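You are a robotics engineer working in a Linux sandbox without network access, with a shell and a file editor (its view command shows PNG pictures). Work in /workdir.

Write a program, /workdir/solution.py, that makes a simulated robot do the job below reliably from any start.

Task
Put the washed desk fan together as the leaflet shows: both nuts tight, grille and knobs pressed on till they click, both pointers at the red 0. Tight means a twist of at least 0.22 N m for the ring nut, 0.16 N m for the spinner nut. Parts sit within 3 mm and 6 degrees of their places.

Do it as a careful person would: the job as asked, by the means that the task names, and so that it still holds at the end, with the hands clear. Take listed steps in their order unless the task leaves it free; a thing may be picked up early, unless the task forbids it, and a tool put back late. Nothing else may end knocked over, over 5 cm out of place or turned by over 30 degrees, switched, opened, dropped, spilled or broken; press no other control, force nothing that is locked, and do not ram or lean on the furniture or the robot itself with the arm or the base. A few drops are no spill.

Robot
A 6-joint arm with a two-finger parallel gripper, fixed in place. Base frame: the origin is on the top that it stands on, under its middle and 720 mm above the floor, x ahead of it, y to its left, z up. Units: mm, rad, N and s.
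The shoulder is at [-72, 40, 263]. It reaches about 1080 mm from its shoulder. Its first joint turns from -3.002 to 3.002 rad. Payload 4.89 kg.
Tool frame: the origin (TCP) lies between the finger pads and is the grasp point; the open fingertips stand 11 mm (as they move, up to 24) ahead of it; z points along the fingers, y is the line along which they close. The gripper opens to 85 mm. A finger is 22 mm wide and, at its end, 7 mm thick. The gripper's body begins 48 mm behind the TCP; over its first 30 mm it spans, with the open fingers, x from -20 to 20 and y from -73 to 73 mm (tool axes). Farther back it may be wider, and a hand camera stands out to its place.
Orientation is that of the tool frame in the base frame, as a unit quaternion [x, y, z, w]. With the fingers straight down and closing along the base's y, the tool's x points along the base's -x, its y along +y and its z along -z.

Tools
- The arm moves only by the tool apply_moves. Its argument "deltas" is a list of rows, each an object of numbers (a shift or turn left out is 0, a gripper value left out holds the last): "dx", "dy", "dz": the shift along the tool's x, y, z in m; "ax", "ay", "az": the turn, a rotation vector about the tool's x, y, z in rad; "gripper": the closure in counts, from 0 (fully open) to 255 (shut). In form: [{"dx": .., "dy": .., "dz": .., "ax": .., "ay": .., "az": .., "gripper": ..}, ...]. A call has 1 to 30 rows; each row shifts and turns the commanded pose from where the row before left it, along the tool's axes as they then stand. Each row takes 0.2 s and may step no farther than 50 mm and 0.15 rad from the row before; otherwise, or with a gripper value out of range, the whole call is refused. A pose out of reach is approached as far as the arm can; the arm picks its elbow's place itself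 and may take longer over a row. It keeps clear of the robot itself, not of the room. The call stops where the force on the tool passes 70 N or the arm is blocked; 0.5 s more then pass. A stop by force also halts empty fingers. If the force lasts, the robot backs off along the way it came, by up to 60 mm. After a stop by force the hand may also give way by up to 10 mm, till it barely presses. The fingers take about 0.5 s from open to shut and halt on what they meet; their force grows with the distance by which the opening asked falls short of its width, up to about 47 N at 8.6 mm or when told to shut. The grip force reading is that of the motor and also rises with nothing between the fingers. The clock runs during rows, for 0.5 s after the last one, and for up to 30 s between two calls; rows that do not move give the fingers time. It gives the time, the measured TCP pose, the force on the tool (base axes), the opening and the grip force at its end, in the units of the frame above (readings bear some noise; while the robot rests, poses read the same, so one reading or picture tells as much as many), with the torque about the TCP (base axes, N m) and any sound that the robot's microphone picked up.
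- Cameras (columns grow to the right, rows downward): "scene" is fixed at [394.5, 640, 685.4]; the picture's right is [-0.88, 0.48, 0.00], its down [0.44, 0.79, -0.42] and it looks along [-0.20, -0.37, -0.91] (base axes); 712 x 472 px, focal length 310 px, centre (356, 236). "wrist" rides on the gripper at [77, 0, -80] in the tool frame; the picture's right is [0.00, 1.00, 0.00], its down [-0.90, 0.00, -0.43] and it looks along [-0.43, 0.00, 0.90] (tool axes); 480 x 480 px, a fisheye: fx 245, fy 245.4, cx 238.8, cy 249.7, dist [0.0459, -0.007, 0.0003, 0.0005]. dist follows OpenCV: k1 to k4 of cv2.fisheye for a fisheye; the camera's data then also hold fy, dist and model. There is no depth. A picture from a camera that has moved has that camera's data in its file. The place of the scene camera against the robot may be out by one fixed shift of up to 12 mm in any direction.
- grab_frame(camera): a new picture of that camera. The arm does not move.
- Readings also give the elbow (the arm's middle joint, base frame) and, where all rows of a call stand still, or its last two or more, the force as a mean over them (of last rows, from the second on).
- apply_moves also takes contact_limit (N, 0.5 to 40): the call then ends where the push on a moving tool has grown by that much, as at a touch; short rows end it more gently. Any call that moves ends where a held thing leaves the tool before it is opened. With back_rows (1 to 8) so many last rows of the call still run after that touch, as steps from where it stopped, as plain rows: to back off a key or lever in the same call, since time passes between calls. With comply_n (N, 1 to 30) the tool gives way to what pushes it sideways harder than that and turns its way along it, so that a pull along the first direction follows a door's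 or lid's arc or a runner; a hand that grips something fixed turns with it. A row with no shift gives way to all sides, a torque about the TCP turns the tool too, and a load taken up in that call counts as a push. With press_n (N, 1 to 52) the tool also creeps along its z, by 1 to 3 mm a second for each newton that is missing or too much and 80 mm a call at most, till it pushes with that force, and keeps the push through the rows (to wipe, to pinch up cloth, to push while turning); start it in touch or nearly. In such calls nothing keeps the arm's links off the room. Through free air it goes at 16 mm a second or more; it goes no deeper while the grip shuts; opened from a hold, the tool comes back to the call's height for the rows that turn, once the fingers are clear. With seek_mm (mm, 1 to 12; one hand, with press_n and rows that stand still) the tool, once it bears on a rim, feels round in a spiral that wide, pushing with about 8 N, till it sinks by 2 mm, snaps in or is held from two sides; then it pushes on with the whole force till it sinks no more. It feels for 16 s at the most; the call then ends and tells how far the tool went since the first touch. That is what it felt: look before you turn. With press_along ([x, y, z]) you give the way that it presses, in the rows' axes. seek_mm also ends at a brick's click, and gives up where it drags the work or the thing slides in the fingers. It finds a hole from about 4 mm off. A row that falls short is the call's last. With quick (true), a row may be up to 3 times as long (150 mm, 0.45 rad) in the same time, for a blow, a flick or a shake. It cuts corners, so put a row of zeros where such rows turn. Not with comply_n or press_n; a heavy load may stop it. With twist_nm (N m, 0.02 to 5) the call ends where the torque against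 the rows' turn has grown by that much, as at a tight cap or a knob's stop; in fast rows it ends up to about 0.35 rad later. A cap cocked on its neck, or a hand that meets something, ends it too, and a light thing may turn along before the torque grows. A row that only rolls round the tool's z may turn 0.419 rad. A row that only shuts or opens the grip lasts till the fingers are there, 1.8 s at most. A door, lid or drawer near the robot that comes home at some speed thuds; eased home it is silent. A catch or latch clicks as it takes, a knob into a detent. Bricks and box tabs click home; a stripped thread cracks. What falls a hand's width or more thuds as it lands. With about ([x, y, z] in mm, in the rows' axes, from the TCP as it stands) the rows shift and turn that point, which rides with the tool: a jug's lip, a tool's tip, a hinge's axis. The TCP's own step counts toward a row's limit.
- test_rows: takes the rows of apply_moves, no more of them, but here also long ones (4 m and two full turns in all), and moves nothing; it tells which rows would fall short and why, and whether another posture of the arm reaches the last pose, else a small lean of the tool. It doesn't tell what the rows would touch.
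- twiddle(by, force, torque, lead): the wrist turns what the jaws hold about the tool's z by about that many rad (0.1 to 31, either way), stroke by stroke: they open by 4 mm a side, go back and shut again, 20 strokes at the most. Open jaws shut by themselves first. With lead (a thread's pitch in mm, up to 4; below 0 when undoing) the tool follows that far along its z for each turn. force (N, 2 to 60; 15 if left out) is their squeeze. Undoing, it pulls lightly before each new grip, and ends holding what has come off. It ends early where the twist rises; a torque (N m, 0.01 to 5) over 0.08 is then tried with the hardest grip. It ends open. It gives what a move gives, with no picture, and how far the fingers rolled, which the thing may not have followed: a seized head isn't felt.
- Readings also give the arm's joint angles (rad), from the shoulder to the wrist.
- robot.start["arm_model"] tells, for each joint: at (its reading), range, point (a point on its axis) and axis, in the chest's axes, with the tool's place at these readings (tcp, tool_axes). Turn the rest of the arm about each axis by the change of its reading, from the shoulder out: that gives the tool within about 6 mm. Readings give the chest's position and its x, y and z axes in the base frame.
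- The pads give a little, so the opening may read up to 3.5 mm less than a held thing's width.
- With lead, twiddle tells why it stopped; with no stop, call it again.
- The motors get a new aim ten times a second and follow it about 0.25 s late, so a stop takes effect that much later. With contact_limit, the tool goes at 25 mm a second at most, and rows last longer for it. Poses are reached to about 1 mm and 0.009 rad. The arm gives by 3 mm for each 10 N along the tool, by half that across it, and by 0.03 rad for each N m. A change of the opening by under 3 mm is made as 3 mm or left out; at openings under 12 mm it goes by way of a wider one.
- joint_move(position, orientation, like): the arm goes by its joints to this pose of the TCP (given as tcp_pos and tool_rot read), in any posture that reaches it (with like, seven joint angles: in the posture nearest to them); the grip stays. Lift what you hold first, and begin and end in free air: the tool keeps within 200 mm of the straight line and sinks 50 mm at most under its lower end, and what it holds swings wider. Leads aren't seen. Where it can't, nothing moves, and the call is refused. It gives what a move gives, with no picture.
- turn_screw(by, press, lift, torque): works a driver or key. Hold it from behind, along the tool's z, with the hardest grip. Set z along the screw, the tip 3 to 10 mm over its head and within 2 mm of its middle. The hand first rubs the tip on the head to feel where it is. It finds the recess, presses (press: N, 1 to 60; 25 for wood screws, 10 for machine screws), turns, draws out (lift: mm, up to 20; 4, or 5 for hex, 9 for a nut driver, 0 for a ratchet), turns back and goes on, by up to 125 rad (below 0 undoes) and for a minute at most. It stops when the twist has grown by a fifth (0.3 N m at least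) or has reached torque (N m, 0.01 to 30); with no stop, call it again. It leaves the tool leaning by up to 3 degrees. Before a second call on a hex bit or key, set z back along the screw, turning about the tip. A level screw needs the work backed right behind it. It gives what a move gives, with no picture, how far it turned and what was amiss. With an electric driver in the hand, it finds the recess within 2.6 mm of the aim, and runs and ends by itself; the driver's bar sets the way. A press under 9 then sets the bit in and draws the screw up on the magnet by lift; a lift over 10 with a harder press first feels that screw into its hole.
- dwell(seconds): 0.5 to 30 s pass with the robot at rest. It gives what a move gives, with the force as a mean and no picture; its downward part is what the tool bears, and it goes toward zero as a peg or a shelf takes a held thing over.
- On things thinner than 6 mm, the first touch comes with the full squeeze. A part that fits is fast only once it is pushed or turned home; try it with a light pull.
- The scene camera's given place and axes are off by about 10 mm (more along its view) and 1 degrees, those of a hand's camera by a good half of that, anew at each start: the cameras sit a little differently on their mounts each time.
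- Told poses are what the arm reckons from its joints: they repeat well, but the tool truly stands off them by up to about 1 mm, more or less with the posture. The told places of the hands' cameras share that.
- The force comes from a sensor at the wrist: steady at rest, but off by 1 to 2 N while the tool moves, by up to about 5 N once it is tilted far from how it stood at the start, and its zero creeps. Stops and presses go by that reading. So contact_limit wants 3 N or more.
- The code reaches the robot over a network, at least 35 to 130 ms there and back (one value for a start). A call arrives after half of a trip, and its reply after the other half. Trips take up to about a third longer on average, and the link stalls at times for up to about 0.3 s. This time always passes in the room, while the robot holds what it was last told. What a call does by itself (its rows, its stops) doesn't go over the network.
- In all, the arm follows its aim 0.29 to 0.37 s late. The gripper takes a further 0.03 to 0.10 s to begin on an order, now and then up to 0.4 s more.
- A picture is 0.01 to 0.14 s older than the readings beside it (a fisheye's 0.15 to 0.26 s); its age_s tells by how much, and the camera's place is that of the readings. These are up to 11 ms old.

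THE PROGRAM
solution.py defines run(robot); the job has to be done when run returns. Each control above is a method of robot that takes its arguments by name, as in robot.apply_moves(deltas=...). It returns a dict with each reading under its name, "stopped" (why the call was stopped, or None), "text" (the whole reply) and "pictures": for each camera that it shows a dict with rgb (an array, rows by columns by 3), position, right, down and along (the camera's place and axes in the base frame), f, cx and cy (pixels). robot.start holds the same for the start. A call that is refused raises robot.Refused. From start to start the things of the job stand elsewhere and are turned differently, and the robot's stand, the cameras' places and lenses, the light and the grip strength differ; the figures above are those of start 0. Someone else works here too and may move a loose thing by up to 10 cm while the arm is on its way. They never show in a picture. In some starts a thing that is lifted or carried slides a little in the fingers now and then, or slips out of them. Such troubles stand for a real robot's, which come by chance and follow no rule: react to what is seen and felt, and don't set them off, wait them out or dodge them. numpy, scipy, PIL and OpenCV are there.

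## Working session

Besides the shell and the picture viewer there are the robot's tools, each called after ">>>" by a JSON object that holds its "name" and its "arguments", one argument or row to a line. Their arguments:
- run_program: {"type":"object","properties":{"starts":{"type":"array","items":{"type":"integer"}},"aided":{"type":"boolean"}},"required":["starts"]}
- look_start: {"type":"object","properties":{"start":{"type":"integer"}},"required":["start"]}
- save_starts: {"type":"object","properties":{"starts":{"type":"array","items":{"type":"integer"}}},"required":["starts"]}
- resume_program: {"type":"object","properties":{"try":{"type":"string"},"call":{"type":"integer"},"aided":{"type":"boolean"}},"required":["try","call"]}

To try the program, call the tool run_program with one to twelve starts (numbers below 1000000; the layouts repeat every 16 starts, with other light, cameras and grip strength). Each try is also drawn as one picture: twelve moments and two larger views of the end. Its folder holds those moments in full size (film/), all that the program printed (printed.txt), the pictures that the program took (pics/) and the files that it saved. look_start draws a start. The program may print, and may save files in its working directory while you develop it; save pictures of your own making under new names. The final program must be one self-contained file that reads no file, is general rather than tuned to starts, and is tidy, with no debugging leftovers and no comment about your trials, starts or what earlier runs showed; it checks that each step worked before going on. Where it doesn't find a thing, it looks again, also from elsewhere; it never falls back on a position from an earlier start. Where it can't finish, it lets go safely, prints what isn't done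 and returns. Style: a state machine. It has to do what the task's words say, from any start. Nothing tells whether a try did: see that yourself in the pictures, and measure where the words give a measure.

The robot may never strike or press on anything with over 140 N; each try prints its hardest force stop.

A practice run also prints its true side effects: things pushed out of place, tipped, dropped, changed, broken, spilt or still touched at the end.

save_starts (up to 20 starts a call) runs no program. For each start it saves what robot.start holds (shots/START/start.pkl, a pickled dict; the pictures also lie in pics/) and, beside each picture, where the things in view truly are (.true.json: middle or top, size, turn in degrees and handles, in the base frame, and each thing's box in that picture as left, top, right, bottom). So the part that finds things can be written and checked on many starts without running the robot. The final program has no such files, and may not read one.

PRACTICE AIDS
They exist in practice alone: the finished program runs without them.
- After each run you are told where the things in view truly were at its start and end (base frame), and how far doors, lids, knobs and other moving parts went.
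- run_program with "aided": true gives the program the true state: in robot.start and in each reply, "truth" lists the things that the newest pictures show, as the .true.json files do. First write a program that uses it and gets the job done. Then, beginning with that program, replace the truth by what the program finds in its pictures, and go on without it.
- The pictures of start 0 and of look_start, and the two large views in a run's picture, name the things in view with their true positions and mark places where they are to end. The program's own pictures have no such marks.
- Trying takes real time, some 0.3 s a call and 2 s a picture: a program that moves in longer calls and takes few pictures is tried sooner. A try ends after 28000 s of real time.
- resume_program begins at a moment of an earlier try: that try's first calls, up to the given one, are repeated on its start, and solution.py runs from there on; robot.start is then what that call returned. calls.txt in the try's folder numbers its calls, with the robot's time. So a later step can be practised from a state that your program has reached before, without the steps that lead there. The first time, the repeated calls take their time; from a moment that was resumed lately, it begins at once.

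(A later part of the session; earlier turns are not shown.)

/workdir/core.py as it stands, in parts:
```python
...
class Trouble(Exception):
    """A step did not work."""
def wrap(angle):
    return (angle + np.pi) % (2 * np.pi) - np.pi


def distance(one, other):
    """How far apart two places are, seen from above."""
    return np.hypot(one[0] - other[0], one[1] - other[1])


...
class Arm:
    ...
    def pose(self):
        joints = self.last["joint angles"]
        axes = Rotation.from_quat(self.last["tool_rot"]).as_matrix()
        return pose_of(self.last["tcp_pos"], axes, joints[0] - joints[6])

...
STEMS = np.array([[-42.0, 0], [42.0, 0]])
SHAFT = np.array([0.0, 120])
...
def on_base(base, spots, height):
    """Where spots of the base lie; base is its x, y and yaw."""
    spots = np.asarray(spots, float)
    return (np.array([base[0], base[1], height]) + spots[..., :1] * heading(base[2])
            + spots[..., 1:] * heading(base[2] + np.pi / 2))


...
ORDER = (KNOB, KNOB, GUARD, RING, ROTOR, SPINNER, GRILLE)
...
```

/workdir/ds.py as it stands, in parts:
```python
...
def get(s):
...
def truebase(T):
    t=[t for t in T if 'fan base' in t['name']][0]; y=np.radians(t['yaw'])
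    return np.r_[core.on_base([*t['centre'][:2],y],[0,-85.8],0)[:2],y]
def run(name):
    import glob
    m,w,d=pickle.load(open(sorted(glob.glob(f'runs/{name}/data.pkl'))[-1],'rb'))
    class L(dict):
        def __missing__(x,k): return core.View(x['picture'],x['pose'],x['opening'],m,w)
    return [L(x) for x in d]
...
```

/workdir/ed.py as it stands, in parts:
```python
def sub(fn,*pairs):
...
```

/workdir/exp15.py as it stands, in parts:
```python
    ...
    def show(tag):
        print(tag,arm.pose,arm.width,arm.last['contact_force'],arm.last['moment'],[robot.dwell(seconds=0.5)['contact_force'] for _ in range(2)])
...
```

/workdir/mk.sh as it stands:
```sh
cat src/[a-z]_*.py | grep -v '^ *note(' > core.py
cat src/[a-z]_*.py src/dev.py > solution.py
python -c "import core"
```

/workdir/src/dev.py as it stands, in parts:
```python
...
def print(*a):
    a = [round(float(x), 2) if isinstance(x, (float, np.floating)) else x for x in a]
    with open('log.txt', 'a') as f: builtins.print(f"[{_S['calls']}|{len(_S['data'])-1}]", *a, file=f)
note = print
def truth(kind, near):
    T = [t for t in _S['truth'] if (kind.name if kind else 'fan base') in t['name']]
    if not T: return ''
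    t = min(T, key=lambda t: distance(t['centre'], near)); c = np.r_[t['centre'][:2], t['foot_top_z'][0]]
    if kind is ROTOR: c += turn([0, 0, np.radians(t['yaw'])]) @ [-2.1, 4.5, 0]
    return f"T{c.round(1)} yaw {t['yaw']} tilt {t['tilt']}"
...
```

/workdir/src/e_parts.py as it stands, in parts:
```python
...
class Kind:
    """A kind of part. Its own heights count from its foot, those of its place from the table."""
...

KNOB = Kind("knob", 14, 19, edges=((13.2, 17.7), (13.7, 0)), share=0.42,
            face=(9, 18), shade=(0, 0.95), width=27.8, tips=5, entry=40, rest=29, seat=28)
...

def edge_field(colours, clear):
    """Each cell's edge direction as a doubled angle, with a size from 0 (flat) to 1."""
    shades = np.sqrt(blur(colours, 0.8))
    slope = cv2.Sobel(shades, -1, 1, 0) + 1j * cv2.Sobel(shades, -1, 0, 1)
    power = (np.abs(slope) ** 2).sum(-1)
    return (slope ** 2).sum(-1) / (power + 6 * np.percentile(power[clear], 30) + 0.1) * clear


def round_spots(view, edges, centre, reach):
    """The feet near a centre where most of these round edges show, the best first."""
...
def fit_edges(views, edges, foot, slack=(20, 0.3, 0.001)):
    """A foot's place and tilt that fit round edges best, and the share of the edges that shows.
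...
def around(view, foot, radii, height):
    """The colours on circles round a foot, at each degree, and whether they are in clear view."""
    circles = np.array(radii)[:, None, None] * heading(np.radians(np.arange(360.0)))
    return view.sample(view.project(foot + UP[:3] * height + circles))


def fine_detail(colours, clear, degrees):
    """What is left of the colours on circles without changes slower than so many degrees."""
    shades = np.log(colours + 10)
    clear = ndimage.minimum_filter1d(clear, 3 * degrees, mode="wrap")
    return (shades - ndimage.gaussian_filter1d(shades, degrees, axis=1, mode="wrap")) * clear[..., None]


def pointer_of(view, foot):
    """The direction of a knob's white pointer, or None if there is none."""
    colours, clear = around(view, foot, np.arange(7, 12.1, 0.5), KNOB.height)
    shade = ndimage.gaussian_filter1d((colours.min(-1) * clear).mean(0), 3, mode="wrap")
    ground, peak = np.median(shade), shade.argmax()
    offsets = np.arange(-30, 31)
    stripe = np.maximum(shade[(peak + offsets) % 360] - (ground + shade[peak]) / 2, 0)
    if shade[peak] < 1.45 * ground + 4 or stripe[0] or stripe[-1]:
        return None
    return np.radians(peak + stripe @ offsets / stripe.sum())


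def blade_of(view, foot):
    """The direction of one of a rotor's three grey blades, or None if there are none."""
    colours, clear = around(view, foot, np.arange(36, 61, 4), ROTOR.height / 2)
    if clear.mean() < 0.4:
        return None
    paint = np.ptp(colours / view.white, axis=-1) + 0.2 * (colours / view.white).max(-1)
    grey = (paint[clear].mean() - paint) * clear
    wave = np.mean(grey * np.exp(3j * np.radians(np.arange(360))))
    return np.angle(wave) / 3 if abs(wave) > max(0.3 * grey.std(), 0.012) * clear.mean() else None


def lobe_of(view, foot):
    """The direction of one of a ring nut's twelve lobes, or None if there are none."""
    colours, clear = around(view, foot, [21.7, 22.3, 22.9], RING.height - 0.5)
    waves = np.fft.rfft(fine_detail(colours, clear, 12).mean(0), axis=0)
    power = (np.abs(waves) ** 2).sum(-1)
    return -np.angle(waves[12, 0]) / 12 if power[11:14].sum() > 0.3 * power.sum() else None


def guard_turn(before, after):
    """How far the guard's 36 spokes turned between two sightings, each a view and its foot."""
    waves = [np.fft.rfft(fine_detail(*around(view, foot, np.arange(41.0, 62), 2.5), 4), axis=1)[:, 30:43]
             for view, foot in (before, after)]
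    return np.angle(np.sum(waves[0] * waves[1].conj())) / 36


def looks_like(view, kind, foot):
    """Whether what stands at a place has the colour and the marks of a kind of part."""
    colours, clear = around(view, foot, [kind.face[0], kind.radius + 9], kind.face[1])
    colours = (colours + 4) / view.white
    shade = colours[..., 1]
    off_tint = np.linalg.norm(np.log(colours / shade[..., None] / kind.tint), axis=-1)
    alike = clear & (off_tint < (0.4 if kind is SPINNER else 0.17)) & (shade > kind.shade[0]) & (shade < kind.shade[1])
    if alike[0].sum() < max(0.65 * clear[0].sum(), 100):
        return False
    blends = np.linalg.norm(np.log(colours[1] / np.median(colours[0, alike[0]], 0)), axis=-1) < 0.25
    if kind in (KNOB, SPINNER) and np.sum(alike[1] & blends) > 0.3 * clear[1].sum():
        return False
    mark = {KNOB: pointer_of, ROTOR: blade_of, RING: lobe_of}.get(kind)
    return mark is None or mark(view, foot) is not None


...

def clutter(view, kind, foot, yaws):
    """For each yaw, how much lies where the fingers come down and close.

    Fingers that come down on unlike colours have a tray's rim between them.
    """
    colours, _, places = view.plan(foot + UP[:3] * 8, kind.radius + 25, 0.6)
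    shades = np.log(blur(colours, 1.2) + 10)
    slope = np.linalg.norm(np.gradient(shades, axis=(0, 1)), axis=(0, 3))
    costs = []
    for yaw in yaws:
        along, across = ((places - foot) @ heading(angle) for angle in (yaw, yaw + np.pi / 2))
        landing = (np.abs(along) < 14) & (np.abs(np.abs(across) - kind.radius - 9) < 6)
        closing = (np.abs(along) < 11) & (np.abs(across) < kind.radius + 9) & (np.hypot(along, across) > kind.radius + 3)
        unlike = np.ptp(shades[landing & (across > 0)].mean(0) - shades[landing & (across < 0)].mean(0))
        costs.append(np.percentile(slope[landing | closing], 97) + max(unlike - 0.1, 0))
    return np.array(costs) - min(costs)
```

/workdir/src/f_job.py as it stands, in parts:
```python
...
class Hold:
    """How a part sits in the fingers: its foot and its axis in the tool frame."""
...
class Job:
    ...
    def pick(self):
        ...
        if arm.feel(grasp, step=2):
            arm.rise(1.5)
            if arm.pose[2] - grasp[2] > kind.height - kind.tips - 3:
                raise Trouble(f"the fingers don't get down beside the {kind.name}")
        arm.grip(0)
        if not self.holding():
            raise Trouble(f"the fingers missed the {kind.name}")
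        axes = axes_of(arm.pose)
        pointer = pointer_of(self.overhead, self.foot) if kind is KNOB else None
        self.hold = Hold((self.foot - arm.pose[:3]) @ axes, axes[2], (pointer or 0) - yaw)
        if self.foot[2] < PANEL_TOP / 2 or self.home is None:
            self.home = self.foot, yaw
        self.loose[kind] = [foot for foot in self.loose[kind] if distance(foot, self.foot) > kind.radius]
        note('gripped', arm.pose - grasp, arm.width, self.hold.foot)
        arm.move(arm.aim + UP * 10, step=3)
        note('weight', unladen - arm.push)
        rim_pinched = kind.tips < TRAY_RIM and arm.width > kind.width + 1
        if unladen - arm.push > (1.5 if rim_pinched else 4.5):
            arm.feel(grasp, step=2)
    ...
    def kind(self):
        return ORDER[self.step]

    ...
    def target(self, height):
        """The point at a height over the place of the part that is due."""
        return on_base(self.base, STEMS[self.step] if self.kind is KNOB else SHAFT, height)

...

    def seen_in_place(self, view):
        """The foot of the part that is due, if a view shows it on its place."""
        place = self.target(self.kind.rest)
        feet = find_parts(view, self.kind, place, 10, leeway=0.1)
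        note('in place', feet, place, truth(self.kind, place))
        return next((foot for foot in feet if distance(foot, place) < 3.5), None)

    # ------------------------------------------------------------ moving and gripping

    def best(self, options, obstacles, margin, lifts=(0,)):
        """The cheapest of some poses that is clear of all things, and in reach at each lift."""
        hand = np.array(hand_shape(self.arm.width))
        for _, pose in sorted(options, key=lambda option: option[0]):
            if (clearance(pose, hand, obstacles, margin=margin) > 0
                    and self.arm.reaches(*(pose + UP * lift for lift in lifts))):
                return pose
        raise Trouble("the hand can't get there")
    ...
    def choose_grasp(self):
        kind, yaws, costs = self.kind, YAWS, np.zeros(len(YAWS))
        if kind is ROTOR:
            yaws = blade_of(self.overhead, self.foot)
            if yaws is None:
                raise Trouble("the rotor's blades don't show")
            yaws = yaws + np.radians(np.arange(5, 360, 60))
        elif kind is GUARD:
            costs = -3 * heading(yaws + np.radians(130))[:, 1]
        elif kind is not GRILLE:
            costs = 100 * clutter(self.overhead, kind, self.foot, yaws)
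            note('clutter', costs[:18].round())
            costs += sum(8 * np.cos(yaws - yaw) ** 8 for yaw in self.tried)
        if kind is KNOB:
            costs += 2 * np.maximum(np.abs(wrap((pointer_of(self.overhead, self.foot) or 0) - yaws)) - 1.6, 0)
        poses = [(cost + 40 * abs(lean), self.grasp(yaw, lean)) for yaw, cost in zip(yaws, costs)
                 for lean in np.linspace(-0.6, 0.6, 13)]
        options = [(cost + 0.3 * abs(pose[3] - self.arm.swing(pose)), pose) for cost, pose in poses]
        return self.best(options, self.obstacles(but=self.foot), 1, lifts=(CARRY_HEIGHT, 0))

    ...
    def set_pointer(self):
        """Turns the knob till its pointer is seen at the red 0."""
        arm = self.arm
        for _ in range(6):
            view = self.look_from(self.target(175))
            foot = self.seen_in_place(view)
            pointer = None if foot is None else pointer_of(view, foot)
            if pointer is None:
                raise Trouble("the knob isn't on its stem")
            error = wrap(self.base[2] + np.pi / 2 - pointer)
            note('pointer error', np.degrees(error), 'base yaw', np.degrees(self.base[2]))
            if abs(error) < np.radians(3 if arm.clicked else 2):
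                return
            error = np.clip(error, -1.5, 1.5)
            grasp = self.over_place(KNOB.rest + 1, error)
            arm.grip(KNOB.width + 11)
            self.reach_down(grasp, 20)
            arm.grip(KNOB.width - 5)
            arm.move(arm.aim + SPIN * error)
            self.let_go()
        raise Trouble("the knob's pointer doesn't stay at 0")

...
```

```bash
cd /workdir && cat src/b_arm.py src/c_view.py src/d_base.py src/dev.py; cat t14.py; cat ed.py
```

```text
# ---------------------------------------------------------------- the arm

STILL = {"dx": 0.0}
PITCH = 1.0         # of both threads
FREE_RADIUS = 420   # nearer than this to its first joint, the arm has to stay low


class Arm:
    """Moves to poses in the base frame and keeps track of the commanded one."""

    def __init__(self, robot):
        self.robot = robot
        self.last = robot.start
        model = robot.start["arm_model"]
        chest = np.array(robot.start["chest position"])
        point, axis = np.array(model["point"]) + chest, np.array(model["axis"])
        tcp = np.array(model["tcp"]) + chest
        self.pivot = point[0]
        self.side = (tcp - point[0]) @ axis[1]
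        self.span = sum(np.linalg.norm(np.cross(point[j] - point[i], axis[1]))
                        for i, j in ((1, 3), (3, 4)))
        self.hand_length = (tcp - point[5]) @ axis[6]
        self.wrist_length = abs((tcp - point[5]) @ axis[5])
        self.roll_limit = model["range"][6][1] - 0.12
        self.aim = self.pose
        self.clicked = False

    @property
    def pose(self):
        joints = self.last["joint angles"]
        axes = Rotation.from_quat(self.last["tool_rot"]).as_matrix()
        return pose_of(self.last["tcp_pos"], axes, joints[0] - joints[6])

    @property
    def width(self):
        return self.last["width"]

    @property
    def push(self):
        """The upward force on the tool."""
        return self.last["contact_force"][2]

    def polar(self, place):
        x, y = place[0] - self.pivot[0], place[1] - self.pivot[1]
        return np.hypot(x, y), np.arctan2(y, x)

    def swing(self, place):
        """The first joint's angle with the wrist over a place."""
        radius, bearing = self.polar(place)
        return bearing - np.arcsin(min(1.0, self.side / radius))

    def at(self, position, yaw, lean=0.0):
        """A pose, with its yaw in the turn that the last joint covers."""
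        middle = self.swing(position)
        return np.r_[position, middle + wrap(yaw - middle), 0, lean]

    def posture(self, pose):
        """How much too far a pose is for a bent elbow, and whether the last joint is off its stops."""
        axes = axes_of(pose)
        wrist = pose[:3] - self.hand_length * axes[:, 2]
        swing = self.swing(wrist)
        across = heading(swing + np.pi / 2)
        outward = np.cross(axes[:, 2], across)
        outward /= np.linalg.norm(outward)
        joint = wrist - self.wrist_length * outward - self.side * across
        roll = np.arctan2(outward @ axes[:, 1], -outward @ axes[:, 0])
        return (np.linalg.norm(joint - self.pivot) - self.span + 10,
                abs(roll) < self.roll_limit and abs(swing - pose[3] - roll) < 1)

    def easy(self, pose):
        stretch, free = self.posture(pose)
        return stretch < 0 and free

    def reaches(self, *poses):
        """Whether the arm can go to these poses, one after the other."""
        if not all(self.easy(pose) for pose in poses):
            return False
        if all(self.polar(pose)[0] >= FREE_RADIUS for pose in poses):
            return True
        path = [*self.arc(self.aim, self.outside(poses[0]), 5), *poses]
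        return "would fall short" not in self.robot.test_rows(deltas=self.rows(path))["text"]

    def outside(self, pose):
        radius, bearing = self.polar(pose)
        return pose + np.r_[max(0, FREE_RADIUS - radius) * heading(bearing), 0, 0, 0]

    def arc(self, start, goal, count):
        """Poses from start to goal on a curve round the first joint."""
        path = np.linspace(start, goal, count)
        radius, bearing = np.linspace(self.polar(start), self.polar(goal), count).T
        path[:, :2] = self.pivot[:2] + radius[:, None] * heading(bearing)[:, :2]
        return path

    @staticmethod
    def rows(path):
        rows = []
        for before, after in zip(path, path[1:]):
            axes = axes_of(before)
            shift = axes.T @ (after[:3] - before[:3]) / 1000
            twist = Rotation.from_matrix(axes.T @ axes_of(after)).as_rotvec()
            rows.append(dict(zip(("dx", "dy", "dz", "ax", "ay", "az"), map(float, [*shift, *twist]))))
        return rows

    def send(self, rows, **options):
        """Runs rows; tells whether all of them ran."""
        for first in range(0, len(rows), 30):
            self.last = self.robot.apply_moves(deltas=rows[first:first + 30], **options)
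            self.clicked |= any(sound in str(self.last.get("heard")) for sound in ("snap", "click"))
            if self.last["stopped"] or "out of reach" in self.last["text"]:
                self.aim = self.pose
                return False
        return True

    def move(self, *goals, step=40.0):
        """Goes through free air, starting and stopping smoothly."""
        corners = np.array([self.aim, *goals])
        legs = np.diff(corners, axis=0)
        time = np.r_[0, np.cumsum(1e-6 + np.maximum(np.linalg.norm(legs[:, :3], axis=1) / step,
                                                    np.linalg.norm(legs[:, 3:], axis=1) / 0.13))]
        count = int(np.ceil(time[-1]))
        pace = np.convolve(np.ones(count), np.ones(min(count, 3)))
        ticks = np.r_[0, np.cumsum(pace)] / pace.sum() * time[-1]
        path = np.stack([np.interp(ticks, time, column) for column in corners.T], 1)
        if not self.send(self.rows(path) + [STILL] * 2):
            raise Trouble(self.last["stopped"] or "a pose is out of reach")
        self.aim = corners[-1] + 0.7 * (self.pose - corners[-1])

    def ease_down(self, goal, drop=6.0):
        """Comes down on a pose in short steps, each of which takes out the error left."""
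        for share in (0.66, 0.33, 0.0):
            self.move(goal + UP * drop * share, step=20)

    def feel(self, goal, force=4.0, step=1.0):
        """Goes slowly toward a pose; tells whether it touched something on the way."""
        count = int(np.ceil(np.linalg.norm(goal[:3] - self.aim[:3]) / step)) + 1
        if self.send(self.rows(np.linspace(self.aim, goal, count + 1)) + [STILL], contact_limit=force):
            self.aim = goal.copy()
            return False
        if "force" not in (self.last["stopped"] or ""):
            raise Trouble(self.last["stopped"] or "a pose is out of reach")
        return True

    def press(self, force, **options):
        """Pushes straight down."""
        down = -axes_of(self.pose)[2]
        self.send([STILL] * 8, press_n=force, press_along=[float(part) for part in down], **options)
        self.aim = self.pose

    def screw(self, angle, torque):
        """Turns a nut along its thread; tells whether the twist rose to the torque."""
        self.last = self.robot.twiddle(by=angle, force=20, torque=torque, lead=float(np.sign(angle)) * PITCH)
        self.aim = self.pose
        return "torque asked" in (self.last["stopped"] or "")

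    def twists(self, count):
        """Some readings of the torque about the vertical."""
        return np.array([self.robot.dwell(seconds=0.5)["moment"][2] for _ in range(count)])

    def rise(self, height):
        """Goes straight up, by so much more as the arm has given way under a push."""
        goal = self.aim + UP * (height + 0.45 * max(0.0, self.push - 2))
        if self.posture(goal)[0] < 0:
            self.move(goal, step=15)
        self.aim = self.pose

    def grip(self, opening):
        counts = int(round(255 * (1 - min(opening, 85) / 85)))
        self.send([{"gripper": counts}, STILL, STILL])

    def travel(self, goal, obstacles, floor, load=()):
        """Goes to a pose no higher than the hand and its load need to clear all things."""
        stops = [self.aim, self.outside(self.aim), self.outside(goal), goal]
        if np.linalg.norm(goal[:2] - self.aim[:2]) < 40:
            stops = [self.aim, goal]
        path = np.concatenate([self.arc(a, b, 25) for a, b in zip(stops, stops[1:])])
        body = np.array([*hand_shape(self.width), *load])
        need = np.array([pose[2] - clearance(pose, body, obstacles, floor, 12) for pose in path])
        run = np.r_[0, np.cumsum(np.linalg.norm(np.diff(path[:, [0, 1, 3]] * [1, 1, 80], axis=0), axis=1))]
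        need = ndimage.maximum_filter1d(need, 3)
        ramps = need[None] - 1.5 * np.abs(run[:, None] - run[None])
        path[:, 2] = np.maximum(path[:, 2], ramps.max(1))
        for pose in path[1:-1]:
            pose[:3] -= max(0, self.posture(pose)[0]) * heading(self.polar(pose)[1])
        self.move(*path, goal, step=32 if len(load) else 45)


def hand_shape(opening):
    """The hand's underside as discs: x, y, z in the tool frame, and radius."""
    pairs = [(opening / 2 + 4, tip_reach(opening), 12), (opening / 2 + 16, tip_reach(opening) - 32, 18),
             (opening / 4 + 30, -38, 24)]
    return [(0, side * y, z, radius) for y, z, radius in pairs for side in (-1, 1)] + [
        (0, 0, -48, 40), (80, 0, -60, 30), (-45, 0, -80, 28), (0, 0, -175, 170)]


def clearance(pose, body, obstacles, floor=-np.inf, margin=0.0):
    """How far a body of discs could sink from a pose. An obstacle is x, y, top, radius."""
    points = pose[:3] + body[:, :3] @ axes_of(pose).T
    room = points[:, 2].min() - floor
    for x, y, top, radius in obstacles:
        over = np.hypot(points[:, 0] - x, points[:, 1] - y) < radius + body[:, 3] + margin
        if over.any():
            room = min(room, points[over, 2].min() - top - margin)
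    return room


# ---------------------------------------------------------------- pictures

CAMERA = np.array([77.0, 0, -80])   # roughly where the hand camera is, in the tool frame


class View:
    """A picture of the hand camera; mount is the camera's error of place and aim."""

    def __init__(self, picture, pose, opening, mount, white=None):
        self.picture, self.pose, self.white = picture, pose, white
        self.rgb = picture["rgb"].astype(np.float32)
        self.set_mount(mount)
        self.clear = np.zeros(self.rgb.shape[:2], np.float32)   # 1 where the room is in clear view
        cv2.circle(self.clear, (int(picture["cx"]), int(picture["cy"])), int(1.1 * picture["f"]), 1, -1)
        self.hide_fingers(opening)

    def set_mount(self, mount):
        told = np.array([self.picture[name] for name in ("right", "down", "along")]).T
        self.eye = self.picture["position"] + told @ mount[:3]
        self.axes = told @ turn(mount[3:])

    def project(self, points):
        lens = self.picture
        local = (points - self.eye) @ self.axes
        off_axis = np.maximum(np.hypot(local[..., 0], local[..., 1]), 1e-9)
        angle = np.arctan2(off_axis, local[..., 2])
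        scale = angle * np.polyval([*lens["dist"][::-1], 1], angle ** 2) / off_axis
        return local[..., :2] * scale[..., None] * [lens["f"], lens["fy"]] + [lens["cx"], lens["cy"]]

    def hide(self, corners):
        """Leaves out what lies behind a solid with these corners."""
        cv2.fillConvexPoly(self.clear, cv2.convexHull(np.round(self.project(corners)).astype(np.int32)), 0)

    def hide_fingers(self, opening):
        gap, tip = opening / 2, tip_reach(opening)
        cuts = [(11.5, gap, gap + 8, tip), (11.5, gap, gap + 14, tip - 34), (18, gap - 1, gap + 24, tip - 36),
                (20, gap / 2 - 4, gap / 4 + 58, -45), (38, 0, 75, -50), (38, 0, 75, -75)]
        for side in (-1, 1):
            for pair in zip(cuts, cuts[1:]):
                corners = [(sign * x, side * y, z) for x, *ys, z in pair for y in ys for sign in (-1, 1)]
                self.hide(self.pose[:3] + np.array(corners) @ axes_of(self.pose).T)

    def sample(self, pixels):
        """The colours at a grid of pixels, and whether each is in clear view."""
        grid = pixels.astype(np.float32)
        return (np.maximum(cv2.remap(self.rgb, grid, None, cv2.INTER_CUBIC), 0),
                cv2.remap(self.clear, grid, None, cv2.INTER_LINEAR) > 0.99)

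    def plan(self, centre, reach, grain, yaw=0.0):
        """A level square seen from straight above: colours, clear view and each cell's place."""
        steps = np.arange(-round(reach / grain), round(reach / grain) + 1) * grain
        places = centre + steps[None, :, None] * heading(yaw) + steps[:, None, None] * heading(yaw + np.pi / 2)
        return *self.sample(self.project(places)), places


def disc(radius):
    size = 2 * int(radius) + 1
    return cv2.getStructuringElement(cv2.MORPH_ELLIPSE, (size, size))


def blur(image, sigma):
    return cv2.GaussianBlur(image.astype(np.float32), (0, 0), sigma)


# ---------------------------------------------------------------- the fan's base

# The base's own frame lies midway between the stems, with y toward the motor.
PANEL_TOP = 28.0
STEMS = np.array([[-42.0, 0], [42.0, 0]])
SHAFT = np.array([0.0, 120])
SCALE = np.array([[0, 21.3], [14.96, 14.55], [20.92, -0.46], [15.37, -15.46]])
DIGITS = np.concatenate([stem + SCALE for stem in STEMS])   # the middles of their ink


def on_base(base, spots, height):
    """Where spots of the base lie; base is its x, y and yaw."""
    spots = np.asarray(spots, float)
    return (np.array([base[0], base[1], height]) + spots[..., :1] * heading(base[2])
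            + spots[..., 1:] * heading(base[2] + np.pi / 2))


def ink(colours, grain):
    """How much darker than the paper round them thin strokes are, from 0 to 1, and that paper."""
    green = blur(colours[..., 1], 0.7) + 8
    paper = cv2.morphologyEx(green, cv2.MORPH_CLOSE, disc(4 / grain))
    return 1 - green / paper, paper


def search_base(view, expected):
    """The base's place, from the pattern of its digits anywhere in a view, or None."""
    base = None if expected is None else track_base(view, expected)
    if base is not None:
        return base
    grain, half = 1.5, 48
    colours, clear, places = view.plan(np.r_[view.eye[:2], PANEL_TOP], view.eye[2], grain)
    marks, paper = ink(colours, grain)
    marks = blur(marks * clear * (paper > 0.6 * cv2.dilate(paper, disc(15 / grain))), 1.2)
    xx, yy, xy = (cv2.Sobel(marks, -1, *order) for order in ((2, 0), (0, 2), (1, 1)))
    dots = np.maximum(-(xx + yy) / 2 - np.hypot((xx - yy) / 2, xy), 0)
    dots = blur(dots / (dots + 0.1), 1)
    dots += 0.003 * (np.indices(dots.shape).sum(0) % 2)   # keeps blank areas from matching
    matches = []
    for yaw in np.arange(-np.pi, np.pi, np.radians(3)):
        pattern = np.zeros((2 * half + 1,) * 2, np.float32)
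        for x, y, _ in on_base([0, 0, yaw], DIGITS, 0) / grain + half:
            pattern[round(y), round(x)] = 1
        _, score, _, (column, row) = cv2.minMaxLoc(cv2.matchTemplate(dots, blur(pattern, 2), cv2.TM_CCOEFF_NORMED))
        matches.append((score, *places[row + half, column + half, :2], yaw))
    for _, *guess in sorted(matches, reverse=True)[:12]:
        base = track_base(view, np.array(guess))
        if base is not None:
            return base
    return None


def read_digits(view, base):
    """The indices and the pixels of the digits that show near their expected places."""
    grain, found = 0.3, {}
    for index, digit in enumerate(on_base(base, DIGITS, PANEL_TOP)):
        colours, clear, places = view.plan(digit, 12, grain, base[2])
        (marks, paper), middle = ink(colours, grain), digit
        bright = paper > 0.55 * np.percentile(paper, 80)
        for _ in range(5):
            offset = (places - middle) @ turn([0, 0, base[2]])
            spread = np.hypot(offset[..., 0] / 5.2, offset[..., 1] / 6.5)
            strokes = marks * bright * (spread < 1)
            weight = np.maximum(strokes - 0.3 * strokes.max(), 1e-9)
            middle = np.tensordot(weight, places, 2) / weight.sum()
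        if (clear & bright)[spread < 0.7].all() and strokes.max() > 0.15 and distance(middle, digit) < 6:
            found[index] = view.project(middle)
    return list(found), np.array(list(found.values()))


def digit_errors(view, base, digits, height=PANEL_TOP):
    indices, pixels = digits
    return (view.project(on_base(base, DIGITS[indices], height)) - pixels).ravel()


def track_base(view, base):
    """The base's place refined from a guess, or None if its digits aren't there."""
    for _ in range(2):
        digits = read_digits(view, base)
        if len(digits[0]) < 6:
            return None
        base = least_squares(lambda guess: digit_errors(view, guess, digits), base, loss="soft_l1", f_scale=0.2).x
    misses = least_squares(lambda guess: digit_errors(view, guess, digits, guess[3]), np.r_[base, PANEL_TOP],
                           loss="soft_l1", f_scale=0.2).fun
    return base if np.sum(np.hypot(misses[::2], misses[1::2]) < 1.1) >= 6 else None


def calibrate(views, base):
    """The camera's mount and the base's place that fit all views; each round reads more of them."""
    state = np.r_[np.zeros(6), base]
    for _ in range(3):
        guesses = [search_base(view, state[6:]) for view in views]
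        seen = [(view, read_digits(view, guess)) for view, guess in zip(views, guesses) if guess is not None]

        def errors(state):
            for view in views:
                view.set_mount(state[:6])
            return np.concatenate([state[:6] * [0.02, 0.02, 0.01, 10, 10, 10]]
                                  + [digit_errors(view, state[6:], digits) for view, digits in seen])

        state = least_squares(errors, state, loss="soft_l1", f_scale=0.4, x_scale="jac").x
        error = np.sqrt(np.mean(errors(state) ** 2))
        note('   views', len(seen), error)
    if len(seen) < len(views) - 3 or error > 0.6:
        raise Trouble("the views of the base's scales don't agree")
    return state[:6], state[6:]




import pickle, builtins, traceback
np.set_printoptions(suppress=True, linewidth=250, precision=2, legacy='1.25')
_S = dict(truth=[], data=[], calls=0, job=None)
def print(*a):
    a = [round(float(x), 2) if isinstance(x, (float, np.floating)) else x for x in a]
    with open('log.txt', 'a') as f: builtins.print(f"[{_S['calls']}|{len(_S['data'])-1}]", *a, file=f)
note = print
def truth(kind, near):
    T = [t for t in _S['truth'] if (kind.name if kind else 'fan base') in t['name']]
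    if not T: return ''
    t = min(T, key=lambda t: distance(t['centre'], near)); c = np.r_[t['centre'][:2], t['foot_top_z'][0]]
    if kind is ROTOR: c += turn([0, 0, np.radians(t['yaw'])]) @ [-2.1, 4.5, 0]
    return f"T{c.round(1)} yaw {t['yaw']} tilt {t['tilt']}"
class Spy:
    def __init__(self, robot): self.r = robot; self.start = robot.start; self.Refused = robot.Refused
    def __getattr__(self, name):
        def call(**k):
            r = getattr(self.r, name)(**k); _S['calls'] += 1; job = _S['job']
            if name == 'grab_frame':
                _S['truth'] = [t for t in r.get('truth', []) if 'foot_top_z' in t]
                _S['data'].append(dict(picture=r['pictures']['wrist'], pose=job.arm.pose, opening=job.arm.width, truth=_S['truth'], step=job.step, base=job.base, held=job.held_foot() if job.hold else None, tag=' '.join(f.name for f in traceback.extract_stack()[-6:-2])))
            elif r.get('heard'): print('HEARD', r['heard'])
            if r.get('stopped') and 'as much as was asked' not in r['stopped'] and name == 'apply_moves': print('STOP', r['stopped'][:110], r['tcp_pos'])
            return r
        return call
def run(robot):
    job = _S['job'] = Job(Spy(robot))
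    try: job.run()
    except Exception: print(traceback.format_exc()); raise
    finally: pickle.dump((job.mount, job.white, _S['data']), open('data.pkl', 'wb'))
import ds,util,core,numpy as np,glob,re,collections,sys,multiprocessing as mp,cv2
from core import *
cv2.setNumThreads(1)
def one(r):
    d=ds.run(r[5:]); out=[]
    for i,x in enumerate(d[:90]):
        if not ('find' in x['tag'] or 'survey' in x['tag']): continue
        v=x['view']
        for k in (KNOB,GUARD,RING,ROTOR,SPINNER,GRILLE):
            if k not in ORDER[x['step']:]: continue
            ts=[t for t in x['truth'] if k.name in t['name']]
            for lv in ((4,28,k.rest) if k is ORDER[x['step']] or i<3 else (4,)):
                feet=find_parts(v,k,np.r_[v.eye[:2],lv],0.72*v.eye[2])
                for f in feet:
                    if all(distance(f,t['centre'])>20 for t in ts):
                        near=min(x['truth'],key=lambda t:distance(f,t['centre']))
                        out.append(('FP',k.name,lv,r[5:],i,f[:2].round(),near['name'],round(distance(f,near['centre']))))
                if lv==4:
                  for t in ts:
                    if t['foot_top_z'][0]<8 and distance(t['centre'],v.eye)<0.45*v.eye[2] and all(distance(f,t['centre'])>20 for f in feet): out.append(('miss',k.name,lv,r[5:],i))
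                if feet: break
    return out
if __name__=='__main__':
    R=[r for p in sys.argv[1:] for r in sorted(glob.glob(f'runs/{p}_*'))]
    O=sum(mp.Pool(2).map(one,R),[]); C=collections.defaultdict(list)
    for o in O: C[o[:3]].append(o[3:])
    for k in sorted(C):
        print(k,len(C[k]),collections.Counter(c[3] for c in C[k]) if k[0]=='FP' else ''); print('     ',*C[k][:3])
def sub(fn,*pairs):
    s=open('src/'+fn).read()
    for a,b in zip(pairs[::2],pairs[1::2]):
        if isinstance(a,tuple):
            i=s.index(a[0]); j=s.index(a[1],i+1); s=s[:i]+b+s[j:]
        else:
            assert s.count(a)==1,(s.count(a),a); s=s.replace(a,b)
    open('src/'+fn,'w').write(s)
```

```bash
cd /workdir && cp -r src src_bak_033 && python - <<'EOF'
from ed import sub
sub('e_parts.py',
 ('KNOB = Kind(', 'def edge_field'),
'''KNOB = Kind("knob", 14, 19, edges=((13.2, 17.7), (13.7, 0)), share=0.45,
            face=(9, 18), shade=(0, 0.75), width=27.8, tips=5, entry=40, rest=29, seat=28)
GUARD = Kind("rear guard", 87, 36, edges=((87, 36), (83, 36), (37.1, 3), (16.3, 3)), share=0.58,
             face=(31, 3), shade=(0.4, 2), width=2.5, tips=25, entry=130, rest=111.5, seat=111.5)
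RING = Kind("ring nut", 24, 16, edges=((16.2, 15.5), (21.8, 15.2)), share=0.45,
            face=(19, 15.5), shade=(0.15, 1.15), width=46.2, tips=4, entry=130, rest=122, seat=115,
            tint=(0.98, 1, 1.04), torque=0.22)
ROTOR = Kind("rotor", 73, 32, edges=((18, 31.8), (4.1, 31.8)), share=0.48,
             face=(11, 32), shade=(0, 0.95), width=34, tips=20.8, entry=178, rest=136, seat=136)
SPINNER = Kind("spinner nut", 15, 17, edges=((13.8, 10.8), (13.8, 0)), share=0.4,
               face=(7, 15), shade=(0.1, 1.0), width=28.5, tips=3.5, entry=178, rest=176, seat=168,
               tint=(1.65, 1, 0.52), torque=0.16)
GRILLE = Kind("front grille", 91, 72, edges=((90.9, 37.5), (20.8, 68.3)), share=0.49,
              face=(12, 71), shade=(0, 0.85), width=41, tips=60, entry=148, rest=141, seat=140)


''',
 ('def pointer_of', 'def guard_turn'),
'''def pointer_of(view, foot):
    """The direction of a knob's white pointer, and how plainly it shows, 1 being enough."""
    colours, clear = around(view, foot, np.arange(7, 12.1, 0.5), KNOB.height)
    shade = ndimage.gaussian_filter1d((colours.min(-1) * clear).mean(0), 3, mode="wrap")
    ground, peak = np.median(shade), shade.argmax()
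    offsets = np.arange(-30, 31)
    stripe = np.maximum(shade[(peak + offsets) % 360] - (ground + shade[peak]) / 2, 0)
    narrow = not (stripe[0] or stripe[-1])
    return (np.radians(peak + stripe @ offsets / (stripe.sum() + 1e-9)),
            narrow * (shade[peak] - ground) / (0.8 * ground + 5))


def blade_of(view, foot):
    """The direction of one of a rotor's three grey blades, and how plainly they show."""
    colours, clear = around(view, foot, np.arange(36, 61, 4), ROTOR.height / 2)
    if clear.mean() < 0.4:
        return 0.0, 0.0
    paint = np.ptp(colours / view.white, axis=-1) + 0.2 * (colours / view.white).max(-1)
    grey = (paint[clear].mean() - paint) * clear
    wave = np.mean(grey * np.exp(3j * np.radians(np.arange(360)))) / clear.mean()
    return np.angle(wave) / 3, abs(wave) / max(0.41 * grey.std(), 0.02)


def lobe_of(view, foot):
    """The direction of one of a ring nut's twelve lobes, and how plainly they show."""
    colours, clear = around(view, foot, [21.7, 22.3, 22.9], RING.height - 0.5)
    waves = np.fft.rfft(fine_detail(colours, clear, 12).mean(0), axis=0)
    power = (np.abs(waves) ** 2).sum(-1) + 1e-9
    return -np.angle(waves[12, 0]) / 12, power[11:14].sum() / (0.3 * power.sum())


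''',
 ('def looks_like', 'def clutter'),
'''def looks_like(view, kind, foot, demand):
    """Whether what stands at a place has the colour and the marks of a kind of part."""
    colours, clear = around(view, foot, [kind.face[0], kind.radius + 9], kind.face[1])
    colours = (colours + 4) / view.white
    shade = colours[..., 1]
    off_tint = np.linalg.norm(np.log(colours / shade[..., None] / kind.tint), axis=-1)
    alike = (clear & (off_tint < (0.4 if kind is SPINNER else 0.17))
             & (shade > kind.shade[0] * demand) & (shade < kind.shade[1] / demand))
    if alike[0].sum() < max(0.65 * clear[0].sum(), 100):
        return False
    blends = np.linalg.norm(np.log(colours[1] / np.median(colours[0, alike[0]], 0)), axis=-1) < 0.25
    if kind in (KNOB, SPINNER) and np.sum(alike[1] & blends) > 0.3 * clear[1].sum():
        return False
    mark = {KNOB: pointer_of, ROTOR: blade_of, RING: lobe_of}.get(kind)
    return mark is None or mark(view, foot)[1] > demand


def find_parts(view, kind, centre, reach, demand=1.0):
    """The feet of the parts of a kind that a view shows near a centre, the clearest first.

    A demand below 1 makes do with fainter signs of them.
    """
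    spots = [centre, *round_spots(view, kind.edges, centre, reach)[:40 if kind is KNOB else 8]]
    fits = [fit_edges([view], kind.edges, spot) for spot in spots if looks_like(view, kind, spot, demand)]
    feet = []
    for foot, _, share in sorted(fits, key=lambda fit: -fit[2]):
        if share > kind.share * demand and all(distance(foot, other) > kind.radius for other in feet):
            feet.append(foot)
    return feet


''')
sub('f_job.py',
'''        pointer = pointer_of(self.overhead, self.foot) if kind is KNOB else None
        self.hold = Hold((self.foot - arm.pose[:3]) @ axes, axes[2], (pointer or 0) - yaw)
''','''        pointer = pointer_of(self.overhead, self.foot)[0] - yaw if kind is KNOB else 0.0
        self.hold = Hold((self.foot - arm.pose[:3]) @ axes, axes[2], pointer)
''',
'place, 10, leeway=0.1)','place, 10, demand=0.7)',
'''            yaws = blade_of(self.overhead, self.foot)
            if yaws is None:
                raise Trouble("the rotor's blades don't show")
            yaws = yaws + np.radians(np.arange(5, 360, 60))
''','''            yaws = blade_of(self.overhead, self.foot)[0] + np.radians(np.arange(5, 360, 60))
''',
'wrap((pointer_of(self.overhead, self.foot) or 0) - yaws)','wrap(pointer_of(self.overhead, self.foot)[0] - yaws)',
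'''            pointer = None if foot is None else pointer_of(view, foot)
            if pointer is None:
                raise Trouble("the knob isn't on its stem")
            error = wrap(self.base[2] + np.pi / 2 - pointer)
''','''            if foot is None:
                raise Trouble("the knob isn't on its stem")
            error = wrap(self.base[2] + np.pi / 2 - pointer_of(view, foot)[0])
''')
EOF
sh mk.sh && OMP_NUM_THREADS=1 python t14.py 032 031
```

```text
('FP', 'knob', 4) 4 Counter({'rear guard': 3, 'blue parts tray': 1})
      ('032_start17', 19, array([801., 335.]), 'blue parts tray', 47) ('031_start28', 2, array([833., 237.]), 'rear guard', 80) ('031_start31', 2, array([614., 265.]), 'rear guard', 72)
('FP', 'knob', 28) 1 Counter({'pointer knob': 1})
      ('031_start12', 1, array([747., 397.]), 'pointer knob', 21)
('FP', 'ring nut', 4) 2 Counter({'rear guard': 1, 'blue parts tray': 1})
      ('032_start41', 1, array([702., 219.]), 'rear guard', 61) ('031_start34', 1, array([727., 314.]), 'blue parts tray', 53)
('FP', 'rotor', 4) 3 Counter({'rear guard': 2, 'blue parts tray': 1})
      ('032_start36', 19, array([851., 319.]), 'rear guard', 69) ('031_start34', 28, array([808., 334.]), 'blue parts tray', 41) ('031_start35', 2, array([761., 128.]), 'rear guard', 73)
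('FP', 'rotor', 28) 3 Counter({'pointer knob': 2, 'rear guard': 1})
      ('032_start46', 59, array([477., 411.]), 'pointer knob', 32) ('032_start46', 64, array([390.,  66.]), 'rear guard', 260) ('032_start46', 84, array([549., 409.]), 'pointer knob', 21)
('miss', 'front grille', 4) 4 
      ('031_start17', 81) ('031_start17', 87) ('031_start17', 88)
```

```bash
cd /workdir && cat ds.py && ls runs | tr '\n' ' ' && python - <<'EOF'
import ds
d=ds.run('032_start46')
for i,x in enumerate(d[:62]): print(i,x['step'],x['tag'])
EOF
```

```text
import pickle,os,numpy as np,core
np.set_printoptions(suppress=True,linewidth=200,precision=2)
S=(2,3,5,9,11,12,14,26)
def get(s):
    m,d=pickle.load(open(f'runs/015_start{s}/data.pkl','rb'))
    fn=f'runs/015_start{s}/cal.pkl'
    if not os.path.exists(fn):
        views=[core.View(x['picture'],x['pose'],x['opening'],np.zeros(6)) for x in d[:9]]
        pickle.dump(core.calibrate(views,core.search_base(views[0],None)),open(fn,'wb'))
    m,b,_=pickle.load(open(fn,'rb'))
    for x in d: x['view']=core.View(x['picture'],x['pose'],x['opening'],m)
    return m,b,d
def target(x):
    name=x['tag'].split(' ',1)[1]
    ts=[t for t in x['truth'] if t['name']==name]
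    ref=x['view'].eye if x['tag'].startswith('over') else x['pose']
    return min(ts,key=lambda t:np.linalg.norm(np.array(t['centre'][:2])-ref[:2]))
import cv2
def over(v,edges,f,w,size=380,tilt=(0,0),gain=1.6):
    q=v.project(f+[0,0,edges[0][1]/2]); s=size/(2*w)
    M=np.array([[s,0,size/2-s*q[0]],[0,s,size/2-s*q[1]]])
    im=cv2.warpAffine(np.clip(v.rgb*gain,0,255).astype(np.uint8),M,(size,size),flags=cv2.INTER_CUBIC)
    for r,h in edges:
        a=np.linspace(0,2*np.pi,36 if r<40 else 90)
        for k in v.project(f+(r*core.heading(a)+[0,0,h])@core.turn([*tilt,0]).T)*s+M[:,2]: cv2.circle(im,(int(round(k[0])),int(round(k[1]))),1,(255,0,0),-1)
    return im
import util
def old(fn):
    p,d=util.load('runs/'+fn+'.pkl'); l=d['last']; j=l['joint angles']
    pose=core.pose_of(l['tcp_pos'],core.Rotation.from_quat(l['tool_rot']).as_matrix(),j[0]-j[6])
    return core.View(p,pose,l['width'],np.load('m8.npy')),[t for t in d['truth'] if 'foot_top_z' in t]
def truebase(T):
    t=[t for t in T if 'fan base' in t['name']][0]; y=np.radians(t['yaw'])
    return np.r_[core.on_base([*t['centre'][:2],y],[0,-85.8],0)[:2],y]
def run(name):
    import glob
    m,w,d=pickle.load(open(sorted(glob.glob(f'runs/{name}/data.pkl'))[-1],'rb'))
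    class L(dict):
        def __missing__(x,k): return core.View(x['picture'],x['pose'],x['opening'],m,w)
    return [L(x) for x in d]
def sheet(d,idx,n=4,k=1,fn='pics/v.png'):
    im=util.grid([d[i]['picture']['rgb'] for i in idx],n)
    util.save(cv2.resize(im,None,fx=k,fy=k,interpolation=cv2.INTER_AREA),fn)
002_start8 003_start8 004_start8 005_start8 006_start8 007_start8 008_start8 009_start8 010_start8 011_start8 012_start8 013_start3 014_start3 014_start9 015_start11 015_start12 015_start14 015_start2 015_start26 015_start3 015_start5 015_start9 016_start8 017_start8 018_start8 019_start8 020_start8 021_start8 022_start11 022_start14 022_start2 022_start3 022_start5 022_start9 023_start0 023_start1 023_start3 023_start4 023_start6 023_start9 024_start10 024_start12 024_start13 024_start15 024_start20 024_start24 024_start27 024_start7 025_start12 026_start7 027_start12 027_start16 027_start17 027_start18 027_start19 027_start21 027_start22 027_start23 027_start25 027_start7 028_start22 029_start25 030_start25 031_start12 031_start17 031_start28 031_start29 031_start30 031_start31 031_start32 031_start33 031_start34 031_start35 032_start17 032_start36 032_start37 032_start38 032_start39 032_start40 032_start41 032_start42 032_start43 032_start46 0 0 run run survey look_from
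1 0 run run survey look_from
2 0 run run survey look_from
3 0 <module> run run calibrate
4 0 <module> run run calibrate
5 0 <module> run run calibrate
6 0 <module> run run calibrate
7 0 <module> run run calibrate
8 0 <module> run run calibrate
9 0 <module> run run calibrate
10 0 run run find look_from
11 0 <module> run run pick
12 0 run place look_at_place look_from
13 0 run run place line_up
14 0 run run place line_up
15 0 run fasten look_at_place look_from
16 0 run fasten set_pointer look_from
17 0 run fasten set_pointer look_from
18 1 run run find look_from
19 1 <module> run run pick
20 1 run place look_at_place look_from
21 1 run run place line_up
22 1 run run place line_up
23 1 run fasten look_at_place look_from
24 1 run fasten set_pointer look_from
25 1 run fasten set_pointer look_from
26 2 run run find look_from
27 2 <module> run run pick
28 2 run run place line_up
29 2 run run place line_up
30 2 run run place line_up
31 2 run fasten look_at_place look_from
32 3 run run find look_from
33 3 <module> run run pick
34 3 run run place line_up
35 3 run run place line_up
36 3 run fasten look_at_place look_from
37 3 run run fasten screw_home
38 3 run run fasten screw_home
39 3 run run fasten screw_home
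40 3 run run fasten screw_home
41 3 run fasten screw_home tighten
42 3 run fasten screw_home tighten
43 3 run fasten screw_home tighten
44 3 run fasten screw_home tighten
45 3 run fasten screw_home tighten
46 3 fasten screw_home look_at_place look_from
47 4 run run find look_from
48 4 <module> run run pick
49 4 run run place line_up
50 4 run run place line_up
51 4 run fasten look_at_place look_from
52 4 run run recover look_from
53 4 run fasten look_at_place look_from
54 4 run run recover look_from
55 4 run run survey look_from
56 4 run run survey look_from
57 4 run run survey look_from
58 4 run run find look_from
59 4 run run find look_from
60 4 run run find look_from
61 4 run run find look_from
```

```bash
cd /workdir && cat > t15.py <<'EOF'
import ds,util,core,numpy as np,glob,re,collections,sys,multiprocessing as mp,cv2
from core import *
cv2.setNumThreads(1)
def one(r):
    d=ds.run(r[5:]); out=[]
    for i,x in enumerate(d):
        if not x['tag'].endswith('look_from') or 'find' in x['tag'] or 'survey' in x['tag']: continue
        v=x['view']; s=x['step']
        for st in (s,s+1):
            if st>=7: continue
            k=ORDER[st]; place=on_base(x['base'],STEMS[st] if k is KNOB else SHAFT,k.rest)
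            tb=[t for t in x['truth'] if 'fan base' in t['name']]
            if tb: place=on_base(ds.truebase(x['truth']),STEMS[st] if k is KNOB else SHAFT,k.rest)
            there=any(k.name in t['name'] and distance(t['centre'],place)<8 for t in x['truth']) or (k is SPINNER and st==s and 'fasten' in x['tag'])
            best=0
            for dem in (0.5,0.6,0.7,0.8,0.9,1.0):
                if any(distance(f,place)<3.5 for f in find_parts(v,k,place,10,dem)): best=dem
                else: break
            out.append((k.name,there,best,r[5:],i))
    return out
if __name__=='__main__':
    R=[r for p in sys.argv[1:] for r in sorted(glob.glob(f'runs/{p}_*'))]
    O=sum(mp.Pool(2).map(one,R),[]); C=collections.defaultdict(list)
    for o in O: C[o[:3]].append(o[3:])
    for k in sorted(C): print(k,len(C[k]),*C[k][:3])
EOF
OMP_NUM_THREADS=1 python t15.py 032 031 027 024 023
```

```text
('front grille', False, 0) 99 ('032_start17', 55) ('032_start17', 61) ('032_start36', 62)
('front grille', False, 0.5) 1 ('031_start29', 66)
('front grille', True, 1.0) 41 ('032_start17', 67) ('032_start36', 74) ('032_start37', 73)
('knob', False, 0) 291 ('032_start17', 12) ('032_start17', 12) ('032_start17', 15)
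('knob', True, 1.0) 297 ('032_start17', 15) ('032_start17', 16) ('032_start17', 17)
('rear guard', False, 0) 171 ('032_start17', 24) ('032_start17', 25) ('032_start17', 26)
('rear guard', False, 0.5) 14 ('032_start17', 21) ('032_start37', 21) ('032_start37', 24)
('rear guard', False, 0.6) 12 ('032_start41', 23) ('031_start12', 21) ('027_start12', 20)
('rear guard', False, 0.7) 8 ('032_start39', 20) ('024_start10', 23) ('024_start7', 55)
('rear guard', True, 1.0) 43 ('032_start17', 33) ('032_start36', 32) ('032_start37', 33)
('ring nut', False, 0) 38 ('032_start17', 33) ('032_start36', 32) ('032_start37', 33)
('ring nut', False, 0.5) 6 ('031_start32', 33) ('027_start16', 37) ('027_start22', 43)
('ring nut', False, 0.6) 6 ('032_start46', 31) ('031_start29', 32) ('024_start10', 37)
('ring nut', False, 0.7) 4 ('027_start12', 30) ('027_start25', 31) ('027_start7', 30)
('ring nut', False, 0.8) 1 ('024_start7', 38)
('ring nut', True, 0.7) 6 ('032_start36', 47) ('032_start38', 51) ('032_start40', 46)
('ring nut', True, 0.8) 19 ('032_start37', 48) ('032_start43', 48) ('032_start46', 46)
('ring nut', True, 0.9) 15 ('032_start36', 37) ('032_start41', 44) ('032_start42', 47)
('ring nut', True, 1.0) 46 ('032_start17', 38) ('032_start17', 45) ('032_start37', 38)
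('rotor', False, 0) 99 ('032_start17', 38) ('032_start17', 45) ('032_start36', 37)
('rotor', True, 0.8) 1 ('032_start46', 135)
('rotor', True, 0.9) 9 ('032_start46', 52) ('032_start46', 53) ('032_start46', 54)
('rotor', True, 1.0) 41 ('032_start17', 50) ('032_start36', 57) ('032_start37', 53)
('spinner nut', False, 0) 71 ('032_start17', 50) ('032_start36', 57) ('032_start37', 53)
('spinner nut', True, 0) 1 ('024_start12', 69)
('spinner nut', True, 1.0) 80 ('032_start17', 55) ('032_start17', 61) ('032_start36', 62)
```

```bash
cd /workdir && cat > t16.py <<'EOF'
import ds,util,core,numpy as np,glob,re,collections,sys,multiprocessing as mp,cv2
from core import *
cv2.setNumThreads(1)
def one(r):
    d=ds.run(r[5:]); out=[]
    for i,x in enumerate(d):
        if not x['tag'].endswith('look_from') or 'survey' in x['tag']: continue
        v=x['view']; s=x['step']; k=RING
        if s not in (2,3): continue
        place=on_base(x['base'],SHAFT,k.rest)
        tb=[t for t in x['truth'] if 'fan base' in t['name']]
        if tb: place=on_base(ds.truebase(x['truth']),SHAFT,k.rest)
        T=[t for t in x['truth'] if k.name in t['name']]
        if 'find' in x['tag']:
            if s==2 or not T or distance(T[0]['centre'],v.eye)>100: continue
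            place=np.r_[T[0]['centre'][:2],4]; there='loose'
        else: there=str(any(distance(t['centre'],place)<8 for t in T))+(' seated' if T and T[0]['foot_top_z'][0]<118 and T[0]['foot_top_z'][0]>100 else '')
        f,_,share=fit_edges([v],k.edges,place)
        c,cl=around(v,f,[k.face[0]],k.face[1]); sh=((c+4)/v.white)[0,cl[0],1]
        out.append((there,share,lobe_of(v,place)[1],*np.percentile(sh,[35,65]),r[5:],i))
    return out
if __name__=='__main__':
    R=[r for p in sys.argv[1:] for r in sorted(glob.glob(f'runs/{p}_*'))]
    O=sum(mp.Pool(2).map(one,R),[]); C=collections.defaultdict(list)
    for o in O: C[o[0]].append(o[1:5])
    for k in sorted(C): print(k,len(C[k])); print(np.percentile(C[k],[0,5,50,95,100],axis=0).T)
EOF
OMP_NUM_THREADS=1 python t16.py 032 031 027 024 023
```

```text
False 55
[[0.22 0.26 0.33 0.44 0.53]
 [0.15 0.2  0.42 0.76 1.05]
 [0.63 0.75 0.86 0.96 1.05]
 [0.8  0.86 0.98 1.11 1.36]]
True 43
[[0.44 0.47 0.58 0.67 0.74]
 [1.51 2.09 2.85 3.13 3.2 ]
 [0.52 0.56 0.69 0.79 0.87]
 [0.55 0.6  0.74 0.86 0.95]]
True seated 43
[[0.31 0.32 0.39 0.45 0.48]
 [1.54 1.9  2.5  2.85 2.91]
 [0.43 0.49 0.54 0.63 0.66]
 [0.49 0.53 0.6  0.7  0.74]]
loose 44
[[0.65 0.67 0.72 0.76 0.78]
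 [2.05 2.81 2.99 3.17 3.2 ]
 [0.48 0.5  0.58 0.75 0.86]
 [0.5  0.54 0.61 0.77 0.89]]
```

```bash
cd /workdir && python - <<'EOF'
from ed import sub
sub('e_parts.py','(0.3 * power.sum())','(0.45 * power.sum())')
sub('f_job.py',
('        place = self.target(self.kind.rest)\n        feet = find_parts','\n    # ------------------------------------------------------------ moving'),
'''        for place in (self.target(self.kind.rest), self.target(self.kind.seat)):
            for foot in find_parts(view, self.kind, place, 10, demand=0.7):
                note('in place', foot, place, truth(self.kind, place))
                if distance(foot, place) < 3.5:
                    return foot
        return None
''')
EOF
sh mk.sh && OMP_NUM_THREADS=1 python t14.py 032; cat rep.py
```

```text
('FP', 'knob', 4) 1 Counter({'blue parts tray': 1})
      ('032_start17', 19, array([801., 335.]), 'blue parts tray', 47)
('FP', 'ring nut', 4) 1 Counter({'rear guard': 1})
      ('032_start41', 1, array([702., 219.]), 'rear guard', 61)
('FP', 'rotor', 4) 1 Counter({'rear guard': 1})
      ('032_start36', 19, array([851., 319.]), 'rear guard', 69)
('FP', 'rotor', 28) 3 Counter({'pointer knob': 2, 'rear guard': 1})
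      ('032_start46', 59, array([477., 411.]), 'pointer knob', 32) ('032_start46', 64, array([390.,  66.]), 'rear guard', 260) ('032_start46', 84, array([549., 409.]), 'pointer knob', 21)
import sys,glob,re,os
n=sys.argv[1] if len(sys.argv)>1 else sorted(os.listdir('runs'))[-1][:3]
for f in sorted(glob.glob(f'runs/{n}_*/log.txt'),key=lambda f:int(re.findall(r'start(\d+)',f)[0])):
    L=open(f).read().split('\n'); out=[]; tw=[]; pe=[]
    for i,l in enumerate(L):
        b=re.sub(r'^\[.*?\] ','',l)
        if re.match(r'(survey|calibrate|find|pick|place|fasten|recover|withdraw):|Not done|Traceback|\w*Error',b) or (b.startswith('STOP') and 'it sank' not in b and 'left the tool' not in b) or (b.startswith('HEARD') and b!='HEARD snap'): out.append(l[:95])
        m=re.search(r'tilt (\d+)$',b)
        if b.startswith('hold') and m and int(m.group(1))>3: out.append(re.sub(' +',' ',l)[:170])
        if b.startswith('twist') and 'twist' not in L[i+1][:18]: tw.append('/'.join(b[6:].split()[:2]))
        if b.startswith('pointer error') and 'STATE' in L[i+1]: pe.append(b.split()[2])
    print(f.split('/')[1],L[-2][:50],'snaps',sum('HEARD snap' in l for l in L),'twist',len(tw),'ptr',*pe,'seeks',sum('seek_mm' in l for l in L),'touches',sum('] touch' in l for l in L))
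    for l in out[:int(sys.argv[2]) if len(sys.argv)>2 else 6]: print('     ',l)
```

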